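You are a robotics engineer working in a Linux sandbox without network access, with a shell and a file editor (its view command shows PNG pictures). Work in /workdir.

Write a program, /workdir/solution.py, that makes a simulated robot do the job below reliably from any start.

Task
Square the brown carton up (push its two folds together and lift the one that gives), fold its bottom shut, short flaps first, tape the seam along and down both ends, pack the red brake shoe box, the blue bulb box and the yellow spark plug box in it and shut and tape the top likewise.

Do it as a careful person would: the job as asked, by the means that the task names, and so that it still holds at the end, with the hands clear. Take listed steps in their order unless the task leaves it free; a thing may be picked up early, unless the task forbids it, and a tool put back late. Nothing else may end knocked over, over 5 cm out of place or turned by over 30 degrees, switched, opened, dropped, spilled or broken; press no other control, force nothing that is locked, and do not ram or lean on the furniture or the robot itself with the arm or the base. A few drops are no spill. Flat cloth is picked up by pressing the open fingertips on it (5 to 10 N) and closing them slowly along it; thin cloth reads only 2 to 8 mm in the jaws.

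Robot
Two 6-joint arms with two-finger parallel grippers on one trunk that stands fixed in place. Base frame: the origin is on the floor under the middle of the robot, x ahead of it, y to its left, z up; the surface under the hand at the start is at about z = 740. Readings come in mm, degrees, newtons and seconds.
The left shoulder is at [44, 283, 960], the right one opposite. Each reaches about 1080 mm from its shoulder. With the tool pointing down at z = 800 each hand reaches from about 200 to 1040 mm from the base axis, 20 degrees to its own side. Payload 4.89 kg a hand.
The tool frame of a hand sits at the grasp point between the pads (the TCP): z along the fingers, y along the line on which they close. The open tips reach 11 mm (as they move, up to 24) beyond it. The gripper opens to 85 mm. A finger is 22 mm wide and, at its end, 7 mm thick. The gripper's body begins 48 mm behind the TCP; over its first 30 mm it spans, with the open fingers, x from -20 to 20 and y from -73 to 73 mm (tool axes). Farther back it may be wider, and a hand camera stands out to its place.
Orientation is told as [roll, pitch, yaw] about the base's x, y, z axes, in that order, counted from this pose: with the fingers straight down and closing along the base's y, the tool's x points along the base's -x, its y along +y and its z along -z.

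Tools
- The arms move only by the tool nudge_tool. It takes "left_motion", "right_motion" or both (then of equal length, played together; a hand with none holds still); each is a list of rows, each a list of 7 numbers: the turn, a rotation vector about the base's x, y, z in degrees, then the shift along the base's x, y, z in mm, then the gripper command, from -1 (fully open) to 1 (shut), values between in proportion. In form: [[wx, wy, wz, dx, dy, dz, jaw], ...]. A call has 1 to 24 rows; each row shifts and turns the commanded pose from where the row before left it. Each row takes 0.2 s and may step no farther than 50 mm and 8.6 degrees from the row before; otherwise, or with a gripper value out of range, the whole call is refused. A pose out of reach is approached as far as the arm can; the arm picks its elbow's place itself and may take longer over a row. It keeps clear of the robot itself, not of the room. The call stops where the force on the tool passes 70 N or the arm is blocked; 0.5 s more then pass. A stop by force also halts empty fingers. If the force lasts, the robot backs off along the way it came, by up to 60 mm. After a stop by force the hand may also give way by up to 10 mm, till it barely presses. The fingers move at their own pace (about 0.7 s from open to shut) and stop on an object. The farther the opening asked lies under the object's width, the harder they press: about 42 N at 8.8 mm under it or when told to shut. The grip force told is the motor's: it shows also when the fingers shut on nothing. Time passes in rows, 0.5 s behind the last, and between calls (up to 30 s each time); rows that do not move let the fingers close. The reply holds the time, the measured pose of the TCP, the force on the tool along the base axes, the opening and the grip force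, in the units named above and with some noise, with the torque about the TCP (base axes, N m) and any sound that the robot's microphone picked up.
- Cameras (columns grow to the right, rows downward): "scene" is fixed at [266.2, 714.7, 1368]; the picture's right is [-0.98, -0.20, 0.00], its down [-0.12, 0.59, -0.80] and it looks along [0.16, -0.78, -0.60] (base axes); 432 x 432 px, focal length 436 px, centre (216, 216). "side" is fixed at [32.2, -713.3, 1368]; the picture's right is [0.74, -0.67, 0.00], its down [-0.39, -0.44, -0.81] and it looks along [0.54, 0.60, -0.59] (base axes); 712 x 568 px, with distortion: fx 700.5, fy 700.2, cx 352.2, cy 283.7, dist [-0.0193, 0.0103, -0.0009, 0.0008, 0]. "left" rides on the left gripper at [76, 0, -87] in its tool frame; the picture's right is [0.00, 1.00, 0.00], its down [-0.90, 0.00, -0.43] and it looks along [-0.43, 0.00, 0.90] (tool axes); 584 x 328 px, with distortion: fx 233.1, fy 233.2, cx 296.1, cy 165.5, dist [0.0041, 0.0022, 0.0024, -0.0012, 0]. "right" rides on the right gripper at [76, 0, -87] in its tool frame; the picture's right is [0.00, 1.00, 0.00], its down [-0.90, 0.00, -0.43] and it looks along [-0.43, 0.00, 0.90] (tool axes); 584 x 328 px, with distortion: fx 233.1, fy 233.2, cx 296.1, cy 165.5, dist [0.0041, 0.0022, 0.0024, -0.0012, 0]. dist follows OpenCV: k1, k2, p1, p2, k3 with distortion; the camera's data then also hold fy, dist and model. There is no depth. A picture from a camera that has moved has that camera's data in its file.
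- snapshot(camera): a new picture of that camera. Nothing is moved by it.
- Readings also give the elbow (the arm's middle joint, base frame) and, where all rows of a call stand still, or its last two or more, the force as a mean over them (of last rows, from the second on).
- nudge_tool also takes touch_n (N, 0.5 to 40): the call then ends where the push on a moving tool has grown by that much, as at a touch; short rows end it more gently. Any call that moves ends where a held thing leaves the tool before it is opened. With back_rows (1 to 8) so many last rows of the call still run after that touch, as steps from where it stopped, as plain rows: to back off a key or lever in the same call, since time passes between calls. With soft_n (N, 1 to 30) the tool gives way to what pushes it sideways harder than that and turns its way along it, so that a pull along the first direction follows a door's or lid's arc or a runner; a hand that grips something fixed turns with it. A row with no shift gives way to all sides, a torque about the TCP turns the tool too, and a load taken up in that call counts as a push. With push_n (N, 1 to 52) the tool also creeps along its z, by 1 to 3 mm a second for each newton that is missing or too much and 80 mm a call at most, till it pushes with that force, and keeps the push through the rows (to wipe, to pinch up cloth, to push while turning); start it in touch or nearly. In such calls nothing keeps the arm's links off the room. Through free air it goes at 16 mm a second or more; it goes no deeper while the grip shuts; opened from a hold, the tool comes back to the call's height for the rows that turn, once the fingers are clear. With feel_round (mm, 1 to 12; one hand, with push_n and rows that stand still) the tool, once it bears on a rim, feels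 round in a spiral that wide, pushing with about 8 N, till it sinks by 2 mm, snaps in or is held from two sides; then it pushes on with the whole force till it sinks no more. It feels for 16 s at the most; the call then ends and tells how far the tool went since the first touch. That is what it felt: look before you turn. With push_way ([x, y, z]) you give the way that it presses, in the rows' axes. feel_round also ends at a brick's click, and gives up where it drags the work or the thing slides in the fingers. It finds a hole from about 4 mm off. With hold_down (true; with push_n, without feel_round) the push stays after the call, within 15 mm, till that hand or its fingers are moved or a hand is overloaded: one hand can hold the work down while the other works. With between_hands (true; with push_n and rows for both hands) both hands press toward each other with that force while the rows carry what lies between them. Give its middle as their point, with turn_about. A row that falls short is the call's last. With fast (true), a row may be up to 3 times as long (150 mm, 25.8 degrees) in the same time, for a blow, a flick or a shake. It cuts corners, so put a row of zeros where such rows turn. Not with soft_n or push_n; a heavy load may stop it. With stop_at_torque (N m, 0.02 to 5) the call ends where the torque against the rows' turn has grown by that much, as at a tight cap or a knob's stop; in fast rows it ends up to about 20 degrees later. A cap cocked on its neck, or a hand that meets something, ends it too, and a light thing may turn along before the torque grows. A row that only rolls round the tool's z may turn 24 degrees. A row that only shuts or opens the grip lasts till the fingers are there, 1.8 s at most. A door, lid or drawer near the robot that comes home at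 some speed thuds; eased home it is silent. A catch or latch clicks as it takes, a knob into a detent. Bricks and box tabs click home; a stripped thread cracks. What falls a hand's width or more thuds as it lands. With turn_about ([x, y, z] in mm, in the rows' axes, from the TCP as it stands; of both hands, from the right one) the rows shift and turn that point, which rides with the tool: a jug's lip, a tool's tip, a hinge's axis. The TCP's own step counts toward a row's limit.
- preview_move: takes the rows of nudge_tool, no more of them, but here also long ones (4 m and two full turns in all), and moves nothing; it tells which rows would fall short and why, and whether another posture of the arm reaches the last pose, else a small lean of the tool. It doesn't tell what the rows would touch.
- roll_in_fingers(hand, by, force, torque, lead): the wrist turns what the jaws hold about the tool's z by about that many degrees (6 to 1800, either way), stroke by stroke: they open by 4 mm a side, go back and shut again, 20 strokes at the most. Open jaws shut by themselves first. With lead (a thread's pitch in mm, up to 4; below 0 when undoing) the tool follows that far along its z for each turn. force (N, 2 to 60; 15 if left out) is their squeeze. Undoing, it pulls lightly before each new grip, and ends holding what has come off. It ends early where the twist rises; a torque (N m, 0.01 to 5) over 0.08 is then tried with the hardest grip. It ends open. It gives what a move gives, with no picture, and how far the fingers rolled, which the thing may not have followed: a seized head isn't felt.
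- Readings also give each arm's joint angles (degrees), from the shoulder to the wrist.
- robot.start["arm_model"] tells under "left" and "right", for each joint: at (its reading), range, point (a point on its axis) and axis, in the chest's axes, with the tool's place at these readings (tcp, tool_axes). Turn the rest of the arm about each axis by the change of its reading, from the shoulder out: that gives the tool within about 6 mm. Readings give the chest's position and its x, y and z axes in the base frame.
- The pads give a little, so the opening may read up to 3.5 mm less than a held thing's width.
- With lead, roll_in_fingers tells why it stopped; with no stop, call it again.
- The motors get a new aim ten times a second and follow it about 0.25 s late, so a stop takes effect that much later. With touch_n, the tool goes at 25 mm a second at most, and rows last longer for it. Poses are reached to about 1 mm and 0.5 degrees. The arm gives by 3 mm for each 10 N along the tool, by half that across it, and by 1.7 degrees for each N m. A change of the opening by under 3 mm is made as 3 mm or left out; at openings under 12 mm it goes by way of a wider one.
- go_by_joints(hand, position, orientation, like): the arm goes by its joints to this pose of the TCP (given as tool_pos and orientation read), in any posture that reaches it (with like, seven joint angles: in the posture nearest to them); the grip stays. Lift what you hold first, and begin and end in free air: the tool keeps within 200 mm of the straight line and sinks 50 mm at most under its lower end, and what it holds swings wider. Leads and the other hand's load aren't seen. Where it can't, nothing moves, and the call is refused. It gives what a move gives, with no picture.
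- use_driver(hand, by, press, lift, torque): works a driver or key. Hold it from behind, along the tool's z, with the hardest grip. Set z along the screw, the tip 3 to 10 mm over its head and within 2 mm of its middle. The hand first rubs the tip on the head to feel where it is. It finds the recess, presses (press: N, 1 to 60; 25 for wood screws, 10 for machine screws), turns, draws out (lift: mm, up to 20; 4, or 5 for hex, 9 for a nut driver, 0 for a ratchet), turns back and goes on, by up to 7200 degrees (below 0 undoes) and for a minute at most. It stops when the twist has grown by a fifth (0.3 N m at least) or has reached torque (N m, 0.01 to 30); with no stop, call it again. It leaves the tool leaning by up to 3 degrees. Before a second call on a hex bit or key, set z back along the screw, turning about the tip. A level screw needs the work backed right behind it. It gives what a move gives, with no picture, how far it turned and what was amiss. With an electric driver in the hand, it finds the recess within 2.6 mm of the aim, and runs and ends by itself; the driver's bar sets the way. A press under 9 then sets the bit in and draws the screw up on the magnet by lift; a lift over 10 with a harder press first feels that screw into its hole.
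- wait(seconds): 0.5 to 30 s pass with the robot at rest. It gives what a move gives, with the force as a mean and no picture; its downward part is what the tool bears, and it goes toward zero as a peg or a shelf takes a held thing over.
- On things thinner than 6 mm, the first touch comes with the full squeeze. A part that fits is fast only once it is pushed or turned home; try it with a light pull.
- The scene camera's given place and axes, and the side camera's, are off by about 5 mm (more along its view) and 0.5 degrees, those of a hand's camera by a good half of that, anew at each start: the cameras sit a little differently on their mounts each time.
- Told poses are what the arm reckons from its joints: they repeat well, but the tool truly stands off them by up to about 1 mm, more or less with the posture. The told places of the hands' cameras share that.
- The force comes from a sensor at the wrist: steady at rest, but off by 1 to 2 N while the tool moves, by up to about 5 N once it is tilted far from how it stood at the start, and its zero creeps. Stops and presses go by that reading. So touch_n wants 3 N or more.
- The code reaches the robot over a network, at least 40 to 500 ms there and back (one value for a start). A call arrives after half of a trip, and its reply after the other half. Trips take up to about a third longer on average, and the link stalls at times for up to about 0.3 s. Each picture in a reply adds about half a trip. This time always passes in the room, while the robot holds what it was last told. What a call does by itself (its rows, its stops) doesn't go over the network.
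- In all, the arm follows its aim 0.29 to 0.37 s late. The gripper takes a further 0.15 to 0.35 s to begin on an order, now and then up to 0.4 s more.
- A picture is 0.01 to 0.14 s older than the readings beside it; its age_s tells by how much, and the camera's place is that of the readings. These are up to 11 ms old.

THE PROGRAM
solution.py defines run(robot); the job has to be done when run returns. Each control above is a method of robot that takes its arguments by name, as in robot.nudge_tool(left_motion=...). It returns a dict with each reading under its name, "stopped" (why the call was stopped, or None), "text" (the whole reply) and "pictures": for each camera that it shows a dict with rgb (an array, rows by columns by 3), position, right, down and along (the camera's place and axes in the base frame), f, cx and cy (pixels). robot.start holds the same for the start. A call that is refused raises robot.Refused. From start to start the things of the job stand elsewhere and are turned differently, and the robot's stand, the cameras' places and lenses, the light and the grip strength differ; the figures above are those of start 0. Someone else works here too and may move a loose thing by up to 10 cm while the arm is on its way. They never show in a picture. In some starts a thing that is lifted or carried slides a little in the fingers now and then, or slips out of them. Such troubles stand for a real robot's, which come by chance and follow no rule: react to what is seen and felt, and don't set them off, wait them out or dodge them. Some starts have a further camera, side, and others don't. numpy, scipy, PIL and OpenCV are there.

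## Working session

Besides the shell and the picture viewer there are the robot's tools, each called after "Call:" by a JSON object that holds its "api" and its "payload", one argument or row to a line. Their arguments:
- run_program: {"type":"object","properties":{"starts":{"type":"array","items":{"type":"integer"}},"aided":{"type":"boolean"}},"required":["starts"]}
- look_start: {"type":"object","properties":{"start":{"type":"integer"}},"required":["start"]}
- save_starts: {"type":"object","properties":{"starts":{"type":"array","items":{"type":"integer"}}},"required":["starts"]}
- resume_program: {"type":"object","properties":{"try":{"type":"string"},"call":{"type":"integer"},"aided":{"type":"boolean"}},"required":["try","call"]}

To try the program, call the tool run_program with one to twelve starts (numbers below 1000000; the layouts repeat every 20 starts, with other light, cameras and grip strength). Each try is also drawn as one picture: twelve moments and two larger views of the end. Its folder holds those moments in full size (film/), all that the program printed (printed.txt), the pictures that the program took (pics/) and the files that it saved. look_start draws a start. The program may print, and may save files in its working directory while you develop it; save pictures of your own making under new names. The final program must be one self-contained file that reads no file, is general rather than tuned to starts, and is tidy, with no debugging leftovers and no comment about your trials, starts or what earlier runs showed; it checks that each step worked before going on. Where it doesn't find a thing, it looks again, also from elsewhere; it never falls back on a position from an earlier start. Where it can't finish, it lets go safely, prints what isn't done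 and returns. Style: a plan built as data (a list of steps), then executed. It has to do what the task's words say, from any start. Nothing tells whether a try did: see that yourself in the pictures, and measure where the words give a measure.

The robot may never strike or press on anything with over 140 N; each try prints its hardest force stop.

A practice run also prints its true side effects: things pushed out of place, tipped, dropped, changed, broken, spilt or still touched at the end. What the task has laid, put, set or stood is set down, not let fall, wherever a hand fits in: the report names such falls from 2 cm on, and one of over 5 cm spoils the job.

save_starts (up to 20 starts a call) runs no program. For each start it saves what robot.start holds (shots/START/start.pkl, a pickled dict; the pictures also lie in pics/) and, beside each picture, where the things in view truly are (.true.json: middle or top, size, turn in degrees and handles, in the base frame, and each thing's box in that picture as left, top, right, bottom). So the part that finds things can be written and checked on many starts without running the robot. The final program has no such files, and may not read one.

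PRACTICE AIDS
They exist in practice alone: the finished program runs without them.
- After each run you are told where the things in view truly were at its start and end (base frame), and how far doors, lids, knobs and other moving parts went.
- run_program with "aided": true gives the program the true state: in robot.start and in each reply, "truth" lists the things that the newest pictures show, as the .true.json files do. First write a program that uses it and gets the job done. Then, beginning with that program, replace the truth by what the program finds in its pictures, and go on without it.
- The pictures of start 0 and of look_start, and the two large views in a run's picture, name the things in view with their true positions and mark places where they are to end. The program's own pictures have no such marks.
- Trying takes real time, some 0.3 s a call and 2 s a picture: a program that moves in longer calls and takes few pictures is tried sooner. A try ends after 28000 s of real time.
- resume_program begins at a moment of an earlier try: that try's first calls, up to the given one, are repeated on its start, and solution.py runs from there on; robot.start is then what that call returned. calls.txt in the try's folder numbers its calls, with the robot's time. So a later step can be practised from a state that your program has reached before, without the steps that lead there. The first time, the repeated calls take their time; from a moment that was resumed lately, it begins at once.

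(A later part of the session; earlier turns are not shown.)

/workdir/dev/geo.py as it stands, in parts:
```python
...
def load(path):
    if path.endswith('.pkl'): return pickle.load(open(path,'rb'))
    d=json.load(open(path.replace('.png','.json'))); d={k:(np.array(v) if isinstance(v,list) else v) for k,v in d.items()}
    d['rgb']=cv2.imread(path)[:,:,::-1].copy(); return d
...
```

```bash
cd /workdir; cat dev/places.py; cat dev/t_place.py; cat /tmp/p0.txt
```

```text
# ---------------------------------------------------------------- choosing where to work

ENOUGH = 40.0


def pair_room(poses, hands, widths, blocks):
    """The least clearance of each choice in an array of poses [choice, moment, hand]."""
    return least_room({h: (poses[:, :, i], hand_spheres(w)) for i, (h, w) in enumerate(zip(hands, widths))}, blocks)


def best_place(choices, tests, cost):
    """The choice with the most room under all tests, less its cost; each test sees only those still in the race."""
    room = np.full(len(choices), ENOUGH)
    for test in tests:
        keep = room >= min(np.sort(room)[-160:][0], 0)
        choices, room, cost = choices[keep], room[keep], cost[keep]
        room = np.minimum(room, test(choices))
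    best = np.argmax(room - cost)
    return choices[best], room[best], room[best] - cost[best]


def grid(ground, ys, yaws):
    return flat_pose(*cuboid(ground.front + np.arange(110, 340, 18), ys, yaws).T)


def lifting_place(flat, goal, angle):
    """The carton slides from where it lies to its goal while it is lifted."""
    return slide(flat, goal, np.interp(angle, (15, 60), (0, 1)))


def lifting_hands(flat, goal, angles, mirrored):
    hands = np.array([squaring_hands(a) for a in angles])
    places = np.stack([lifting_place(flat, goal, a) for a in angles], -3)
    return places[..., None, :, :] @ (MIRROR @ hands @ MIRROR if mirrored else hands)


def carrying_hands(start, goal, roll, quarter, tilt, folds, fractions):
    """Hand poses [moment, hand] that carry the clamped carton just over the table and roll it by `quarter`."""
    hands = [clamp_hands(middle_height(roll + quarter * t, folds) + 15, tilt + quarter * t, -8) for t in fractions]
    return np.stack([slide(start, goal, t) for t in fractions], -3)[..., None, :, :] @ np.array(hands)


def carrying_room(start, goal, roll, quarter, tilt, folds, blocks):
    """Clearance for carrying the carton to each of the goals, and for the hands' ways in and out."""
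    path = carrying_hands(start, goal, roll, quarter, tilt, folds, np.linspace(0, 1, 4))
    ends = [F[..., None, :, :] @ clamp_hover(middle_height(roll + q, folds), tilt + q)
            for F, q in ((start + 0 * goal, 0), (goal, quarter))]
    return pair_room(np.concatenate([path, np.stack(ends, 1)], 1), HANDS, (70, 70), blocks)


def clamp_hover(height, tilt):
    return backed(clamp_hands(height, tilt, 38), 30)


def squaring_place(flat, ground, blocks):
    """Where to square and turn the carton; whether the left hand lifts it."""
    def leaning_carton(choices):
        rooms = []
        for angle in (28, 38, 48, 60, 90, 137):
            section = [(u + d * cosd(angle), d * sind(angle)) for u in np.linspace(-124, 124, 7) for d in (0,)]
            section += [(u + d * cosd(angle), d * sind(angle)) for u in (-124, 124) for d in (45, 90, 130, 170)]
            points = place(lifting_place(flat, choices, angle),
                           [(u, v, z) for u, z in section for v in np.linspace(-136, 136, 5)])
            rooms.append(np.min([blocks[name].distance(points) for name in blocks if name != 'table'], (0, 2)))
        return np.min(rooms, 0) + 15

    def turning(choices):
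        tubes = [clamp_hands(height, tilt, gap_mm) for height, tilt in ((88, 30), (54, 30), (175, -15), (88, -60))
                 for gap_mm in (-8, 45)]
        level = choices @ pose(R=rot(Z, 180 * mirrored))
        return pair_room(level[:, None, None] @ np.array(tubes), HANDS, (70, 70), blocks)

    def lifting(choices):
        hands, high = HANDS[::-1] if mirrored else HANDS, {n: b for n, b in blocks.items() if n != 'table'}
        both = pair_room(lifting_hands(flat, choices, (30, 42, 54, 70, 94), mirrored), hands, (60, 50), high)
        alone = lifting_hands(flat, choices, (115, 137), mirrored)[:, :, 1]
        return np.minimum(both + 10, least_room({hands[1]: (alone, hand_spheres(50))}, high))

    found = []
    for mirrored in (False, True):
        choices = grid(ground, np.arange(-340, 20, 18), np.arange(-90, -55, 10) + 180 * mirrored)
        turn = np.abs(wrap(yaw_of(choices) - yaw_of(flat)))
        if turn.min() < 100:
            cost = 0.02 * np.linalg.norm(choices[:, :2, 3] - flat[:2, 3], axis=1) + 0.06 * turn
            tests = [lambda c: ground.room_for(c, cuboid((-124, 0, 134), (-136, 0, 136), (0,)), 30),
                     leaning_carton, turning, lifting]
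            found.append((*best_place(choices, tests, cost), mirrored))
    goal, room, _, mirrored = max(found, key=lambda f: f[2])
    return goal, mirrored, room


def folding_room(places, end, kind, hands, blocks):
    moments = [shifted_all(flap_hands(kind, 0, 20), 70 * Z)] + [flap_hands(kind, a) for a in (0, PUSHED_TO[end, kind])]
    return pair_room((places @ pose(RIM_HEIGHT[end] * Z))[:, None, None] @ np.array(moments), hands, (50, 50), blocks)


def shifted_all(poses, d):
    return pose(d) @ poses


def taping_room(places, end, blocks):
    def on(run, i):
        return (*run[i], run[3])

    first, second = holding_hand(*FIRST_HOLD), holding_hand(*SECOND_HOLD)
    moments = [(shifted(first, 70 * Z), GUN_ARRIVES), (first, on(FIRST_END, 0)), (first, (-AT_END - 9, 28, 5)),
               (first, on(SEAM, 0)), (shifted(first, 25 * Z), (FIRST_HOLD_UNTIL, ON_SEAM, SEAM[3])),
               (shifted(second, 50 * Z), on(SEAM, 1)), (second, on(SECOND_END, 1)), (second, GUN_LEAVES)]
    rims = (places @ pose(RIM_HEIGHT[end] * Z))[:, None]
    with_gun = np.vstack([hand_spheres(HANDLE_WIDTH), riding(GUN_SPHERES, GUN_GRIP)])
    return least_room({'left': (rims @ np.array([m[0] for m in moments]), hand_spheres(WIDE)),
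                       'right': (rims @ np.array([gun_at(*m[1]) for m in moments]) @ GUN_GRIP, with_gun)}, blocks)


def packing_hands(hue, size, way):
    """Tool poses over the carton's place: above it, inside its flaps, over the box's spot, and on it."""
    down = packed_pose(hue, size, way) @ box_grip(hue, size)
    inside = pose((0.6 * down[0, 3], -22 * down[1, 0], down[2, 3] + 48), packed_level(hue, way))
    return np.array([shifted(inside, 160 * Z), inside, shifted(down, 42 * Z), down])


def packed_level(hue, way):
    return (flat_pose(0, 0, yaw_of(packed_pose(hue, BOX_SIZES[hue], way))) @ pose(R=DOWN))[:3, :3]


def packing_room(places, way, blocks):
    moments = np.concatenate([packing_hands(hue, size, way)[[0, 3]] for hue, size in BOX_SIZES.items()])
    high = {name: b for name, b in blocks.items() if name != 'table'}
    return least_room({'left': (places[:, None] @ moments, hand_spheres(56))}, high)


def closing_place(turning, ground, blocks):
    """Where the carton is to stand for folding, taping and packing."""
    def folding(choices):
        return np.min([np.max([folding_room(choices, end, kind, hands, blocks) for hands in (HANDS, HANDS[::-1])], 0)
                       for end in (BOTTOM, TOP) for kind in (SHORT_FLAPS, LONG_FLAPS)], 0)

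    def carrying(choices):
        return np.max([carrying_room(turning, choices, 0, 0, tilt, shut, blocks) for tilt in (-40, -20, 0, 20)], 0)

    shut = np.zeros((2, 2, 2))
    shut[BOTTOM] = 90
    choices = grid(ground, np.arange(-380, -60, 18), np.arange(-128, -95, 8))
    tests = [lambda c: ground.room_for(c, outline_of(carton_parts(0, shut)), 10),
             lambda c: taping_room(c, BOTTOM, blocks), lambda c: taping_room(c, TOP, blocks), folding,
             lambda c: np.max([packing_room(c, way, blocks) for way in range(4)], 0), carrying]
    cost = 0.01 * np.linalg.norm(choices[:, :2, 3] - turning[:2, 3], axis=1)
    return best_place(choices, tests, cost)[:2]
import sys,time,pickle; exec(open('/tmp/base.py').read())
W=pickle.load(open('dev/worlds.pkl','rb'))
def world(s):
    w=W[s]; g=Ground.__new__(Ground); g.__dict__.update(w['ground']); g.table=Block(*g.table)
    blocks={'table':Block(pose((700,0,640)),(540,1200,100)),'ground':g,'leaflet':Block(w['L']@LEAFLET_FOOT@pose((10,0,149)),(10,210,149)),'shelf':Block(pose((g.back-45,0,1470)),(210,1000,100))}
    return w,g,blocks
_bp=best_place
def best_place(choices,tests,cost):
    r=_bp(choices,tests,cost); print('   ',[round(float(t(r[0][None])[0])) for t in tests],end=''); return r
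xy=lambda T:(round(T[0,3]),round(T[1,3]),round(yaw_of(T)))
if __name__=='__main__':
  for s in map(int,sys.argv[1:]):
    t0=time.time(); w,g,blocks=world(s); print('%2d'%s,end='')
    A,m,r=squaring_place(w['C'],g,blocks); print(xy(A),m,end='')
    B,r2=closing_place(A@pose(R=rot(Z,180*m)),g,blocks); print(xy(B),'%.1fs'%(time.time()-t0))
 0    [34, 67, 27, 92](414, -142, -60) False    [84, 24, 28, 43, 92, 27](450, -200, -128) 8.8s
 1    [56, 31, 18, 45](397, -196, -60) False    [95, 20, 23, 36, 74, 21](415, -182, -120) 8.8s
 2    [28, 58, 18, 29](578, -250, -80) False    [17, -999, -999, 43, 76, 28](578, -254, -128) 27.2s
 3    [82, 33, 11, 30](451, -214, -60) False    [64, 23, 25, 43, 69, 21](415, -164, -120) 7.5s
 4    [69, 46, 3, 21](433, -286, -90) False    [68, 20, 28, 43, 92, 26](451, -200, -128) 6.9s
 5    [91, 56, 15, 21](499, -250, -60) False    [73, 24, 28, 24, 94, 23](445, -218, -128) 6.8s
 6    [6, 1, 4, 33](541, -106, -90) False    [-10, 11, 17, 43, 56, 37](433, -74, -128) 3.3s
 7    [26, 60, 18, 19](396, -124, -70) False    [84, 24, 28, 43, 92, 25](450, -200, -128) 7.5s
 8    [34, 47, 22, 39](517, -268, -60) False    [71, 24, 28, 24, 94, 23](445, -218, -128) 6.5s
 9    [6, 30, 3, 64](433, -340, -90) False    [-2, -11, 16, -3, 5, 22](379, -380, -128) 2.9s
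```

```bash
cd /workdir; cat dev/x1.py; cat dev/x2.py; cat dev/x3.py
```

```text
def run(robot):
    b=Dev(robot); b.snap('side'); b.things()
    c=b.T['brown carton']; F=flat_pose(*c['centre'][:2],c['yaw']); u=F[:3,0]
    b.jaw={'left':60.,'right':50.}
    l,r=[F@T for T in squaring_hands(3)]
    b.travel('left',shifted(l,-28*u+60*Z)); b.travel('right',shifted(r,28*u+60*Z))
    b.both([(shifted(l,-28*u),shifted(r,28*u))],step=25); b.both([(l,r)],step=4)
    E=flat_pose(440,-215,-75); u=E[:3,0]
    def at(a): return blend(F,E,np.interp(a,(15,60),(0,1)))
    b.both([[at(a)@T for T in squaring_hands(a)] for a in [*np.arange(6,61,2),*np.arange(62,95,1.5)]]); b.state('t94')
    b.shift('left',-60*b.aim['left'][:3,2]-25*u); b.shift('left',200*Z)
    b.move({'right':[at(a)@squaring_hands(a)[1] for a in np.arange(95,138,2)]}); b.wait(3); b.state('t137')
    b.move({'right':[at(a)@squaring_hands(a)[1] for a in np.arange(134,100,-4)]})
    b.shift('right',u*15+20*Z,step=5); b.shift('right',u*50+10*Z,step=10)
    b.state('squared')
    C=at(90)@pose((10,0,CARD+SHORT/2)); print('C',r1(C[:3,3]))
    b.blocks['carton']=Block(C,(137,137,90))
    b.jaw={h:70. for h in HANDS}
    for h,T in zip(HANDS,clamp_hands(C,30,35)): b.travel(h,T)
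    del b.blocks['carton']
    b.wait(); f0={h:b.force(h) for h in HANDS}
    for g in (6,0,-4,-8):
        b.both([clamp_hands(C,30,g)],step=5); print(g,[r1(b.force(h)-f0[h]) for h in HANDS])
    b.state('clamped')
    G=flat_pose(440,-200,-75,TABLE+OPEN_END); path=[]
    for t in np.linspace(0,1,16):
        a=90*t; M=blend(C,G,t); M[2,3]=TABLE+(SHORT/2+CARD)*cosd(a)+OPEN_END*sind(a)+15
        path.append(clamp_hands(M,30-a,-8))
    b.both(path[:8],step=20); b.state('mid'); b.both(path[8:],step=20); b.state('turned')
    b.both([clamp_hands(G,-60,-8)],step=4); b.state('down'); b.both([clamp_hands(G,-60,5)],step=4); b.both([clamp_hands(G,-60,35)])
    b.state('stood')
def run(robot):
    b=Dev(robot); b.snap('side'); b.things()
    rim=flat_pose(440,-199.5,-75,TABLE+OPEN_END+LONG_HINGE)
    b.blocks['carton']=Block(rim@pose((0,0,-50.5)),(124,89,136))
    b.jaw={h:50. for h in HANDS}
    b.both([[shifted(T,100*Z) for T in flap_hands(rim,False,60)]])
    rim=rim@pose(R=rot(Z,180))
    P=flap_hands(rim,True,0,20)
    for h,T in zip(HANDS,P): b.travel(h,T)
    b.both([flap_hands(rim,True,a) for a in np.arange(0,61,6)],step=10); b.state('l60')
    b.both([flap_hands(rim,True,a) for a in np.arange(66,91,4)],step=10); b.state('l90')
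    for dwell in (0.5,5,10,25):
        b.wait(dwell)
        b.both([flap_hands(rim,True,a) for a in np.arange(80,10,-10)],step=20); b.state('lfree%d'%dwell); 
        if dwell==25: b.wait(20); b.state('later'); break
        b.both([flap_hands(rim,True,a) for a in np.arange(18,91,6)],step=20)
def run(robot):
    b=Dev(robot); b.snap('side'); b.things(); h='right'; b.blocks.pop('gun',0)
    b.blocks['leaflet']=Block(flat_pose(880,-274,-84,873),(210,75,133))
    rim=flat_pose(440.5,-200,-75,926)
    b.blocks['carton']=Block(rim@pose((0,0,-66)),(124,89,120))
    G=pose((60,0,4),true_grip(b,aim((60,0,4),-Z*cosd(20)+X*sind(20),-X))[:3,:3])
    b.load[h]=GUN_SPHERES.copy(); b.load[h][:,:3]=place(inv(G),GUN_SPHERES[:,:3])
    def rep(t):
        f=(b.force(h))@rim[:3,:3]; print(t,r1(f),r1(b.force('left')@rim[:3,:3],0),r1((inv(rim)@b.pose(h)@inv(G)@pose(ROLLER))[:3,3]),heard(b))
    def go(a,u,p,t=''): b.move({h:gun_at(rim,a,u,p)@G},step=6,turn=4); rep('%s %.0f %.0f %.0f'%(t,a,u,p))
    b.move({h:gun_at(rim,-175,100,5)@G}); b.move({h:gun_at(rim,-160,-55,5)@G},step=20)
    hold=rim@fingertips(vec(-10,-42,3.5),-Y,30,70); b.jaw['left']=70.
    b.travel('left',shifted(hold,70*Z)); b.move({'left':shifted(hold,3*Z)},step=8); rep('hold0'); b.move({'left':shifted(hold,-7*Z)},step=3); rep('hold')
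    for a in (-140,-134,-131,-128): go(a,-55,5)
    b.state('wall')
    for d in (-40,-25,-8): go(-128,d,5)
    go(-145,0,5); go(-145,40,5); b.snap('scene','sc'); b.state('up')
```

```bash
cd /workdir; cat dev/t_map.py dev/t_see.py dev/t_cal.py dev/stats.py; cat solution.py | tail -40; cat dev/mont.py; cat dev/crop.py
```

```text
import sys; sys.path.insert(0,'dev'); exec(open('dev/stats.py').read().split("if __name__")[0])
SEEN=pickle.load(open('dev/seen.pkl','rb')); W={}
for s in range(20):
    names=('right0','left0','right1','left1'); D={n:L(run_dir(s)+'/'+n) for n in names}
    ref={h:table_colour(D[h+'0']['rgb']) for h in HANDS}
    P=[Picture(D[n],ref[n[:-1]],np.eye(4)) for n in names]; t=LAY[s]['brown carton']
    c=Carton(); ok=c.spot(P); gun=Thing('gun',moved(pose(GUN_HEIGHT*Z),GUN),'red',(1500,6000),.4,180); ok2=gun.spot(P)
    g=Ground(P,c,gun); W[s]=dict(SEEN[s],C=c.place,ground=g.__dict__|{'table':(g.table.T,g.table.half)})
    print(s,ok,ok2,np.round(apart(c.place,flat_pose(*t['centre'][:2],t['yaw']))),'%.2f %.2f'%(c.slot_depth(P,c.place),c.slot_depth(P,c.place@pose((170,0,0),rot(Z,180)))),np.round(apart(gun.place,SEEN[s]['G'])),g.front,g.back,np.round(2*g.table.half[:2]),round(yaw_of(g.table.T),1))
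pickle.dump(W,open('dev/worlds.pkl','wb'))
import sys,time; sys.path.insert(0,'dev'); exec(open('dev/stats.py').read().split("if __name__")[0]); exec(open('dev/sight.py').read())
FLAT=[('card',cuboid((-121,291),(-134,134),(2,9)))]
GUN=[('handle',cuboid((-55,78),(-11,11),(-16,16))),('roll',drum(134.4,25.1,55,(-24,24))),('handle',drum(134.4,25.1,38,(26,)))]
BOARD=[('wood',cuboid((-80,80),(-140,140),(0,18)))]
LEAF=[('paper',place(pose((-96,0,0),rot(Y,27)),cuboid((0,),(-210,210),(0,297))))]
BOX={'red':(115,56,36),'blue':(78,46,44),'yellow':(90,28,27)}
NAME={'red':'red brake shoe box','blue':'blue bulb box','yellow':'yellow spark plug box'}
def err(T,t,off=(0,0,0),per=360,dy=0):
    if t is None: return '      -      '
    c=place(T,off); return '%4.1f %4.1f %4.1f'%(c[0]-t['centre'][0],c[1]-t['centre'][1],wrap(yaw_of(T)-t['yaw']-dy,0,per))
OUT={}
for s in range(20):
    t0=time.time(); D={n:L(run_dir(s)+'/'+n) for n in('right0','left0','right1','left1','board')}
    ref={h:table_colour(D[h+'0']['rgb']) for h in HANDS}
    P=[Picture(D[n],ref[n[:-1]]) for n in('right0','left0','right1','left1')]; T=LAY[s]
    seeds=[S@pose((-85,0,0)) for p in P for S in p.patches('card',748,3e4,3e5)]
    C,q=fit(P,FLAT,seeds)
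    dark=[np.nanmean([p.sample(p.light,place(C,[(u,v,10) for v in (-120,-100,-80,-60,60,80,100,120)]),np.nan) for p in P[:2]]) for u in(50,120)]
    if dark[1]<dark[0]: C=C@pose((170,0,0),rot(Z,180))
    o='%2d C %s %.2f %.2f|'%(s,err(C,T['brown carton']),q,abs(dark[0]-dark[1]))
    G,q=fit(P,GUN,spun([shifted(S,29*Z) for p in P for S in p.patches('red',785,1500,6000)],180),15)
    o+='G %s %.2f|'%(err(G,T.get('red tape gun'),(94,17,0)),q)
    B,q=fit(P,BOARD,spun([S for p in P for S in p.patches('wood',758,8e3,7e4)],90))
    o+='B %s %.2f|'%(err(B,T['spares board'],per=180),q)
    Lf,q=fit(P,LEAF,spun([S for p in P for S in p.patches('white',870,1e4,3e5)],90),40)
    o+='L %s %.2f|'%(err(Lf,T.get('carton leaflet'),dy=90),q)
    PB=[Picture(D['board'],ref['left'])]; bx={}
    for k,z in BOX.items():
        A,q=fit(PB,[(k,centred(z))],[shifted(S,(18+z[2]/2)*Z) for p in PB for S in p.patches(k,758+z[2],300,9000)],10); bx[k]=A
        o+='%s %s %.2f|'%(k[0],err(A,T[NAME[k]],per=180),q)
    print(o,'%.1fs'%(time.time()-t0)); OUT[s]=dict(C=C,G=G,B=B,L=Lf,**bx)
pickle.dump(OUT,open('dev/seen.pkl','wb'))
exec(open('dev/t_see.py').read().split("OUT={}")[0])
for s in (1,4,9,15,2):
    t0=time.time(); names=[h+str(k) for h in HANDS for k in range(4)]; D={n:L(f'runs/038_start{s}/'+n) for n in names+['board','gun']}
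    ref={h:table_colour(D[h+'0']['rgb']) for h in HANDS}; M={h:np.eye(4) for h in HANDS}
    P=[Picture(D[n],ref[n[:-1]],M[n[:-1]]) for n in names]; T=LAY[s]
    x,m=calibrate(P,list(M.values())); print(s,np.round(x,1),len(m),np.round(np.percentile(abs(m),(50,90)),2),'%.1fs'%(time.time()-t0))
    C0=flat_pose(*T['brown carton']['centre'][:2],T['brown carton']['yaw'])
    print('  C',*[err(fit([p],FLAT,[C0])[0],T['brown carton'])+' |' for p in P[:3]+P[4:7]])
    t=T['blue bulb box']; print('  b',*[err(fit([p],[('blue',centred(BOX['blue']))],[flat_pose(*t['centre'][:2],t['yaw'],780)],8)[0],t)+' |' for p in P[:3]])
    PB=[Picture(D['board'],ref['left'],M['left'])]; o='  '
    for k,z in BOX.items():
        t=T[NAME[k]]; A,q=fit(PB,[(k,centred(z))],[flat_pose(*t['centre'][:2],t['yaw'],758+z[2]/2)],10); o+='%s %s %.2f|'%(k[0],err(A,t,per=180),q)
    t=T['red tape gun']; G,q=fit([Picture(D['gun'],ref['right'],M['right'])],GUN,[flat_pose(*t['handles'][0][:2],t['yaw'],769)],8); print(o,'G',err(G,t,(94,17,0)),'%.2f'%q)
import sys; sys.path.insert(0,'dev'); exec(open('/tmp/base.py').read())
from geo import project
import json,pickle
def L(p):
    d=json.load(open(p+'.json')); d={k:(np.array(v) if k in('position','right','down','along','dist') else v) for k,v in d.items()}; d['rgb']=cv2.imread(p+'.png')[:,:,::-1].copy(); return d
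LAY=pickle.load(open('dev/layouts.pkl','rb'))
def run_dir(s): return f'runs/0{34 if s<10 else 35}_start{s}'
if __name__=='__main__':
  S={}
  for s in range(20):
    T=LAY[s]
    for nm in ('right0','left0'):
        p=L(run_dir(s)+'/'+nm); lg=np.log(cv2.GaussianBlur(p['rgb'].astype(np.float32),(0,0),.7)+8)
        f=np.dstack([lg[...,0]-lg[...,1],lg[...,2]-lg[...,1],lg[...,1]])
        g=f[(f[...,0]<-.15)&(f[...,2]>4.2)]; ref=np.median(g,0); S.setdefault('ref',[]).append(ref)
        f=f-ref
        def add(k,P):
            uv=(project(p,P)).astype(int); ok=(uv[:,0]>0)&(uv[:,0]<584)&(uv[:,1]>0)&(uv[:,1]<190)
            if ok.any(): S.setdefault(k,[]).extend(f[uv[ok,1],uv[ok,0]])
        def fr(n): return flat_pose(*T[n]['centre'][:2],T[n]['yaw'],0)
        add('carton',place(fr('brown carton'),[(u,v,750) for u in(-80,0,100,200,260) for v in(-100,0,100)]))
        S.setdefault('table',[]).extend((g-ref)[::500])
        if nm=='left0':
            add('board',place(fr('spares board'),[(u,v,758) for u in(-70,70) for v in(-125,-45,45,125)]))
            for n,k in(('red brake shoe box','red'),('blue bulb box','blue'),('yellow spark plug box','yellow')):
                z=T[n]['size']
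                for sg in(1,-1): add(k+str(sg),place(fr(n),[(u*z[0],sg*z[1]*.3,758+z[2]) for u in(-.4,-.2,0,.2,.4)]))
        elif 'red tape gun' in T:
            G=fr('red tape gun')@pose((-94,-17,0))
            add('handle',place(G,[(a,0,785) for a in(-30,0,30,60)])); add('hub',place(G,[(134+a,25,798) for a in(-20,0,20)]))
            add('roll',place(G,[(134+46*cosd(a),25+46*sind(a),793) for a in range(0,360,45)]))
            add('duster',[(*T['yellow duster']['centre'][:2],775)])
  for k,v in S.items(): print('%-8s'%k,*[np.round(np.percentile(np.array(v)[:,i],(2,15,50,85,98)),2) for i in range(3)])
        print(tag,'t=%.0f'%s.read['t'],c.get('centre'),c.get('yaw'),c.get('tilt'),'' if 'brown carton' in s.seen else 'old',{''.join(w[0] for w in n.split()):round(t['now']) for n,t in s.T.items() if 'now' in t and n in s.seen},'F',r1(s.force('left')),r1(s.force('right')))
    def things(s):
        for n,k in (('spares board','board'),('red tape gun','gun'),('carton leaflet','leaflet'),('water tub','tub')):
            if n in s.T:
                t=s.T[n]; half=np.array(t['size'])/2
                if k=='board': half[2]=31
                s.blocks[k]=Block(flat_pose(*t['centre'][:2],t['yaw'],TABLE+half[2]),half)
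    def both(s,pair,**k): s.move({'left':[p[0] for p in pair],'right':[p[1] for p in pair]},**k)
    def run(s,paths,*a,**k):
        ok=super().run(paths,*a,**k)
        e={h:r1(apart(s.aim[h],s.pose(h))) for h in paths}
        if max(max(d[0]/10,d[1]/5) for d in e.values())>1 or s.verbose or (not ok and 'touch_n' not in k):
            print('   OFF t=%.0f'%s.read['t'],e,{h:s.read[h+'_joint angles'] for h in paths},[l[:300] for l in s.read['text'].split('\n') if not l.startswith(('left_','right_','t:','chest','left joints','right joints'))])
        return ok
    verbose=False
def true_grip(b,G,h='right'):
    """G refined from the true centre and handle points (pivot about b and shift)."""
    t=b.T['red tape gun']; P=place(inv(b.pose(h)),[t['centre'],t['handles'][0]])
    def model(p): return pose(G[:3,3]+(p[1],0,p[2]),rot(Y,p[0])@G[:3,:3])
    r=optimize.least_squares(lambda p:np.r_[(place(inv(model(p)),[(94,17,0),(0,0,0)])-P).ravel(),0.5*p[1:]],[0,0,0])
    print('grip',r1(r.x),r1(r.fun)); return model(r.x)
def heard(b): return [l for l in b.read['text'].split('\n') if 'heard' in l]
VIEW=pose((76,0,-87),rot(Y,-10))
def view(eye,target,up=-X): return aim(eye,np.subtract(target,eye),up)@inv(VIEW)
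def views(h):
    s,y=(1,130) if h=='left' else (-1,-440)
    return [view(vec(380,y,1270),(350,y,740)),
            view(vec(520,y-s*40,1200),(480,y-s*160,740),s*Y),
            view(vec(440,y-s*110,1200),(500,y-s*40,740),-s*Y),
            view(vec(420,y,1270),(760,y,740))]
def run(robot):
    b=Dev(robot); b.blocks['shelf']=Block(pose((940,0,1470)),(200,1000,100))
    for k in range(4):
        for h in ('right','left'): b.travel(h,views(h)[k])
        for h in HANDS: b.snap(h,'%s%d'%(h,k))
    G=pickle.load(open('/workdir/dev/seen.pkl','rb')) if 0 else None
    g=b.T.get('red tape gun')
    if g:
        c=vec(*g['centre']); b.travel('right',view(c+vec(-70,0,230),c,-heading(g['yaw']))); b.snap('right','gun')
    t=b.T['yellow spark plug box']; c=vec(*t['centre']); b.travel('left',aim(c+110*Z,-Z,-heading(wrap(t['yaw'],0,180)))); b.snap('left','board')
import sys,cv2,numpy as np
def mont(files,cols,out,w=None,labels=None):
    ims=[cv2.imread(f) for f in files]
    if w: ims=[cv2.resize(i,(w,int(i.shape[0]*w/i.shape[1])),interpolation=cv2.INTER_AREA if w<i.shape[1] else cv2.INTER_CUBIC) for i in ims]
    H=max(i.shape[0] for i in ims);W=max(i.shape[1] for i in ims)
    rows=(len(ims)+cols-1)//cols
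    M=np.zeros((rows*H,cols*W,3),np.uint8)
    for k,i in enumerate(ims):
        r,c=divmod(k,cols); M[r*H:r*H+i.shape[0],c*W:c*W+i.shape[1]]=i
        cv2.putText(M,(labels[k] if labels else files[k][-24:]),(c*W+3,r*H+14),0,0.45,(0,255,255),1)
    cv2.imwrite(out,M)
if __name__=='__main__':
    mont(sys.argv[4:],int(sys.argv[2]),sys.argv[1],int(sys.argv[3]) or None)
import sys,cv2,os,numpy as np
if os.path.exists('/tmp/m.png'): os.remove('/tmp/m.png')
d=sys.argv[1]; x0,y0,x1,y1=map(int,sys.argv[2:6]); k=float(sys.argv[6]); cols=int(sys.argv[7]); ims=[]
for n in sys.argv[8:]:
    i=cv2.imread(f'runs/{d}/{n}.png')
    if i is None: continue
    i=cv2.resize(i[y0:y1,x0:x1],None,fx=k,fy=k,interpolation=cv2.INTER_CUBIC); cv2.putText(i,n,(3,14),0,0.5,(0,255,255),1); ims.append(i)
H=max(i.shape[0] for i in ims); W=max(i.shape[1] for i in ims)
ims=[np.pad(i,((0,H-i.shape[0]),(0,W-i.shape[1]),(0,0))) for i in ims]
while len(ims)%cols: ims.append(0*ims[0])
cv2.imwrite('/tmp/m.png',np.vstack([np.hstack(ims[r:r+cols]) for r in range(0,len(ims),cols)]))
```

View /workdir/start0/pics/000_scene.png

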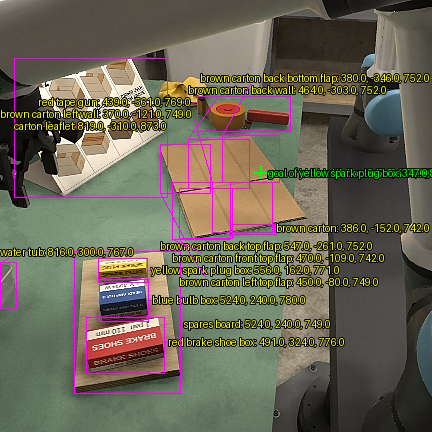

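```bash
cd /workdir; cat dev/aid.py | head -24; python3 -c "
import pickle
L=pickle.load(open('dev/layouts.pkl','rb'))
for k,v in L[14].items(): print(k,v)
print()
for s in range(20):
    T=L[s]; f=lambda n:(*[round(x) for x in T[n]['centre'][:2]],round(T[n]['yaw'])) if n in T else None
    print(s,f('brown carton'),f('red tape gun'),f('spares board'),f('carton leaflet'),f('yellow duster'),f('water tub'))
"; cat dev/e_tape.py; cat runs/038_start2/printed.txt | tail -5; ls runs/038_start2
```

```text
# ---------------------------------------------------------------- practice helpers
import json
def r1(v,n=1): return np.round(v,n).tolist()
class Dev(Arms):
    def __init__(s,robot):
        super().__init__(robot); s.T={}; s.take(robot.start)
    def take(s,r):
        for t in r.get('truth',[]) or []: s.T[t['name'].replace('brown carton ','')]=t
        s.seen=[t['name'].replace('brown carton ','') for t in r.get('truth',[]) or []]
    def snap(s,c,name=None):
        r=s.robot.snapshot(camera=c); s.take(r); pic=r['pictures'][c]
        if name:
            cv2.imwrite(name+'.png',pic['rgb'][:,:,::-1])
            json.dump({**{k:(v.tolist() if isinstance(v,np.ndarray) else v) for k,v in pic.items() if k!='rgb'},'truth':r.get('truth'),'read':{k:v for k,v in s.read.items() if k.startswith(('left_','right_'))}},open(name+'.json','w'))
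        return pic
    def state(s,tag,cam='side'):
        s.snap(cam,tag); c=s.T.get('brown carton',{})
        print(tag,'t=%.0f'%s.read['t'],c.get('centre'),c.get('yaw'),c.get('tilt'),'' if 'brown carton' in s.seen else 'old',{''.join(w[0] for w in n.split()):round(t['now']) for n,t in s.T.items() if 'now' in t and n in s.seen},'F',r1(s.force('left')),r1(s.force('right')))
    def things(s):
        for n,k in (('spares board','board'),('red tape gun','gun'),('carton leaflet','leaflet'),('water tub','tub')):
            if n in s.T:
                t=s.T[n]; half=np.array(t['size'])/2
brown carton {'name': 'brown carton', 'centre': [433.0, -199.0, 742.0], 'size': [240.0, 101.0, 4.0], 'yaw': -92.0, 'tilt': 0, 'foot_top_z': [740.0, 743.0]}
red brake shoe box {'name': 'red brake shoe box', 'centre': [424.0, 138.0, 776.0], 'size': [115.0, 56.0, 36.0], 'yaw': 115.0, 'tilt': 0, 'foot_top_z': [758.0, 794.0]}
inside {'name': 'brown carton inside', 'top': [388.0, -197.0, 828.0], 'size': [228.0, 158.0], 'yaw': -92.0}
blue bulb box {'name': 'blue bulb box', 'centre': [508.0, 170.0, 780.0], 'size': [78.0, 46.0, 44.0], 'yaw': 111.0, 'tilt': 0, 'foot_top_z': [758.0, 802.0]}
yellow spark plug box {'name': 'yellow spark plug box', 'centre': [587.0, 201.0, 771.0], 'size': [90.0, 28.0, 27.0], 'yaw': 108.0, 'tilt': 0, 'foot_top_z': [758.0, 785.0]}
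spares board {'name': 'spares board', 'centre': [508.0, 170.0, 749.0], 'size': [160.0, 280.0, 18.0], 'yaw': 111.0, 'tilt': 0, 'foot_top_z': [740.0, 758.0]}
back top flap {'name': 'brown carton back top flap', 'centre': [520.0, -372.0, 752.0], 'handles': [[555.0, -373.0, 752.0]], 'moves': 'turns', 'axis': [0.04, 1.0, 0.0], 'pivot': [477.0, -370.0, 752.0], 'now': 0.0, 'shut_open': [90.0, 0.0]}
right top flap {'name': 'brown carton right top flap', 'centre': [515.0, -407.0, 745.0], 'handles': [[550.0, -408.0, 745.0]], 'moves': 'turns', 'axis': [-0.04, -1.0, 0.03], 'pivot': [472.0, -405.0, 745.0], 'now': -0.0, 'shut_open': [90.0, 0.0]}
back wall {'name': 'brown carton back wall', 'centre': [426.0, -368.0, 752.0], 'moves': 'turns', 'axis': [-1.0, 0.04, 0.0], 'pivot': [422.0, -488.0, 750.0], 'now': 178.0, 'shut_open': [90.0, 0.0]}
right wall {'name': 'brown carton right wall', 'centre': [425.0, -404.0, 745.0], 'moves': 'turns', 'axis': [-1.0, 0.04, 0.0], 'pivot': [428.0, -319.0, 743.0], 'now': 2.0, 'shut_open': [90.0, 0.0]}
front top flap {'name': 'brown carton front top flap', 'centre': [526.0, -202.0, 742.0], 'handles': [[561.0, -203.0, 742.0]], 'moves': 'turns', 'axis': [-0.04, -1.0, 0.0], 'pivot': [483.0, -200.0, 742.0], 'now': 0.0, 'shut_open': [90.0, 0.0]}
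left top flap {'name': 'brown carton left top flap', 'centre': [524.0, -167.0, 749.0], 'handles': [[558.0, -168.0, 749.0]], 'moves': 'turns', 'axis': [0.04, 1.0, -0.03], 'pivot': [481.0, -165.0, 749.0], 'now': 0.0, 'shut_open': [90.0, 0.0]}
water tub {'name': 'water tub', 'centre': [816.0, 250.0, 767.0], 'size': [175.0, 135.0, 55.0], 'yaw': -90.0, 'tilt': 0, 'foot_top_z': [740.0, 795.0]}
left wall {'name': 'brown carton left wall', 'centre': [434.0, -163.0, 749.0], 'moves': 'turns', 'axis': [-1.0, 0.04, 0.0], 'pivot': [431.0, -248.0, 750.0], 'now': 2.0, 'shut_open': [90.0, 0.0]}
back bottom flap {'name': 'brown carton back bottom flap', 'centre': [333.0, -365.0, 752.0], 'handles': [[296.0, -403.0, 752.0]], 'moves': 'turns', 'axis': [-0.04, -1.0, 0.0], 'pivot': [376.0, -367.0, 752.0], 'now': 0.0, 'shut_open': [90.0, 0.0]}
right bottom flap {'name': 'brown carton right bottom flap', 'centre': [335.0, -400.0, 745.0], 'handles': [[301.0, -372.0, 744.0]], 'moves': 'turns', 'axis': [0.04, 1.0, -0.03], 'pivot': [378.0, -402.0, 745.0], 'now': -0.0, 'shut_open': [90.0, 0.0]}
red tape gun {'name': 'red tape gun', 'centre': [440.0, -592.0, 769.0], 'size': [307.0, 125.0, 58.0], 'yaw': 8.0, 'tilt': 0, 'foot_top_z': [740.0, 798.0], 'handles': [[350.0, -622.0, 769.0]]}
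yellow duster {'name': 'yellow duster', 'centre': [659.0, -793.0, 762.0], 'corners': [[587.0, -722.0, 769.0], [625.0, -891.0, 762.0], [765.0, -834.0, 757.0], [747.0, -747.0, 752.0]], 'top_z': 811.0, 'own_corners': [[718.0, -770.0, 745.0], [765.0, -834.0, 757.0], [609.0, -735.0, 783.0], [654.0, -703.0, 741.0]], 'lies_open': 0.2}

def run(robot):
    b=Bot(robot); h='right'
    g=b.T['red tape gun']; a=heading(g['yaw']); H=np.array(g['handles'][0])
    c=b.T['brown carton']; u=heading(c['yaw']); v=np.cross(Z,u); O=A(*c['centre'][:2],TABLE)
    R=frame(-Z,a); P=H+55*a+[0,0,2]
    b.jmove(h,P+[0,0,130],R,jaw_for(55)); b.move(h,P,step=30); b.grip(h,1); b.by(h,[0,0,200],step=20); b.snap(h,'held')
    m=-u; S=O+260*u+10*v+A(0,0,13+12.5)
    b.jmove(h,*gun_pose(S+[0,0,80],m,0)); b.wait(1); b.show('up',[h]); print(b.last['right_joint angles']); b.snap('side','up'); b.tr('gun')
    b.jmove('left',O-90*u+90*v+[0,0,130],frame(-Z*cosd(20)+u*sind(20),-u),1); b.by('left',[0,0,-85]); b.by('left',[0,0,-25],touch_n=5); b.by('left',[0,0,-8]); b.show('hold',['left'])
    b.snap('left','l0')
    b.move(h,*gun_pose(S+[0,0,10],m,0)); b.by(h,[0,0,-20],touch_n=4); b.show('touch',[h]); print(b.pose(h)[0]-gun_pose(S,m,0)[0])
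    b.by(h,[0,0,-2]); b.show('press',[h])
    for i in range(4):
        b.by(h,m*20,step=5); b.show('drag',[h])
    b.snap('left','l1'); b.snap('side','s1'); b.tr('gun')
board.json
board.png
calls.txt
film
film.png
gun.json
gun.png
left0.json
left0.png
left1.json
left1.png
left2.json
left2.png
left3.json
left3.png
pics
printed.txt
right0.json
right0.png
right1.json
right1.png
right2.json
right2.png
right3.json
right3.png
solution.pyTraceback (most recent call last):
  File "<string>", line 8, in <module>
    print(s,f('brown carton'),f('red tape gun'),f('spares board'),f('carton leaflet'),f('yellow duster'),f('water tub'))
                                                                                      ~^^^^^^^^^^^^^^^^^
  File "<string>", line 7, in <lambda>
    T=L[s]; f=lambda n:(*[round(x) for x in T[n]['centre'][:2]],round(T[n]['yaw'])) if n in T else None
                                                                      ~~~~^^^^^^^
KeyError: 'yaw'
```

```bash
cd /workdir; python3 -c "
import pickle
L=pickle.load(open('dev/layouts.pkl','rb'))
for s in range(20):
    T=L[s]; f=lambda n:(*[round(x) for x in T[n]['centre'][:2]],round(T[n].get('yaw',0))) if n in T else None
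    print(s,f('brown carton'),f('red tape gun'),f('spares board'),f('carton leaflet'),f('yellow duster'),f('water tub'))
"; cat runs/038_start2/printed.txt | tail -5; grep -h -i -E "goal|end" runs/029*/printed.txt | head; ls runs | tail -30; python3 dev/mont.py /tmp/m.png 3 584 runs/038_start2/{left0,left1,left2,left3,right0,right1,right2,right3,board}.png
```

```text
0 (386, -152, -63) (439, -561, -3) (524, 240, 22) (819, -310, -111) (659, -743, 0) (816, 300, -90)
1 (333, -137, -90) (441, -565, -2) (434, 141, -106) (793, -309, -96) (609, -743, 0) (766, 300, -90)
2 (583, -195, -66) (667, -613, 0) (662, 141, 118) None (859, -793, 0) None
3 (381, -115, -90) (411, -540, 0) (468, 139, 92) (836, -200, -90) (609, -743, 0) (766, 300, -90)
4 (337, -189, -76) (430, -648, -7) (407, 115, -49) (772, -300, -108) (609, -843, 0) (766, 200, -90)
5 (431, -165, -90) (461, -589, 0) (474, 133, 122) (886, -250, -90) (659, -793, 0) None
6 (376, -216, -28) (432, -598, -9) (366, 158, -23) (811, -206, -83) (609, -793, 0) (766, 250, -90)
7 (418, -36, -99) (528, -494, 6) (437, 250, -83) (837, -19, -84) (659, -693, 0) (816, 350, -90)
8 (419, -169, -88) (487, -609, -6) (489, 150, 138) (844, -120, -96) (659, -793, 0) (816, 250, -90)
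9 (433, -202, -36) (469, -650, -4) (390, 87, 81) (826, -333, -102) (609, -843, 0) (766, 200, -90)
10 (410, -176, -98) None (364, 133, -147) (810, -202, -78) None (766, 200, -90)
11 (381, -140, -92) (389, -544, -1) (374, 116, -91) (767, -201, -99) (609, -743, 0) (766, 300, -90)
12 (472, -182, -88) (461, -590, 0) (445, 178, 124) None (659, -793, 0) (816, 250, -90)
13 (345, -159, -63) (464, -560, 2) (381, 188, -36) None (609, -743, 0) (766, 300, -90)
14 (433, -199, -92) (440, -592, 8) (508, 170, 111) None (659, -793, 0) (816, 250, -90)
15 (495, -230, -86) (436, -623, 5) (515, 152, -174) None (659, -793, 0) (816, 250, -90)
16 (421, -77, 4) (427, -499, -4) (518, 266, -12) (844, -237, -101) (659, -693, 0) (816, 350, -90)
17 (355, -119, -89) (373, -560, -1) (398, 206, -29) (787, -106, -71) (609, -743, 0) (766, 300, -90)
18 (381, -183, -68) (446, -603, -4) (378, 124, -3) None (659, -793, 0) (816, 250, -90)
19 (371, -127, -81) (484, -594, 7) (412, 178, 17) (827, -228, -103) (659, -793, 0) (816, 250, -90)
031_start14
032_start14
033_start14
034_start0
034_start1
034_start2
034_start3
034_start4
034_start5
034_start6
034_start7
034_start8
034_start9
035_start10
035_start11
035_start12
035_start13
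035_start14
035_start15
035_start16
035_start17
035_start18
035_start19
036_start2
037_start2
038_start1
038_start15
038_start2
038_start4
038_start9
```

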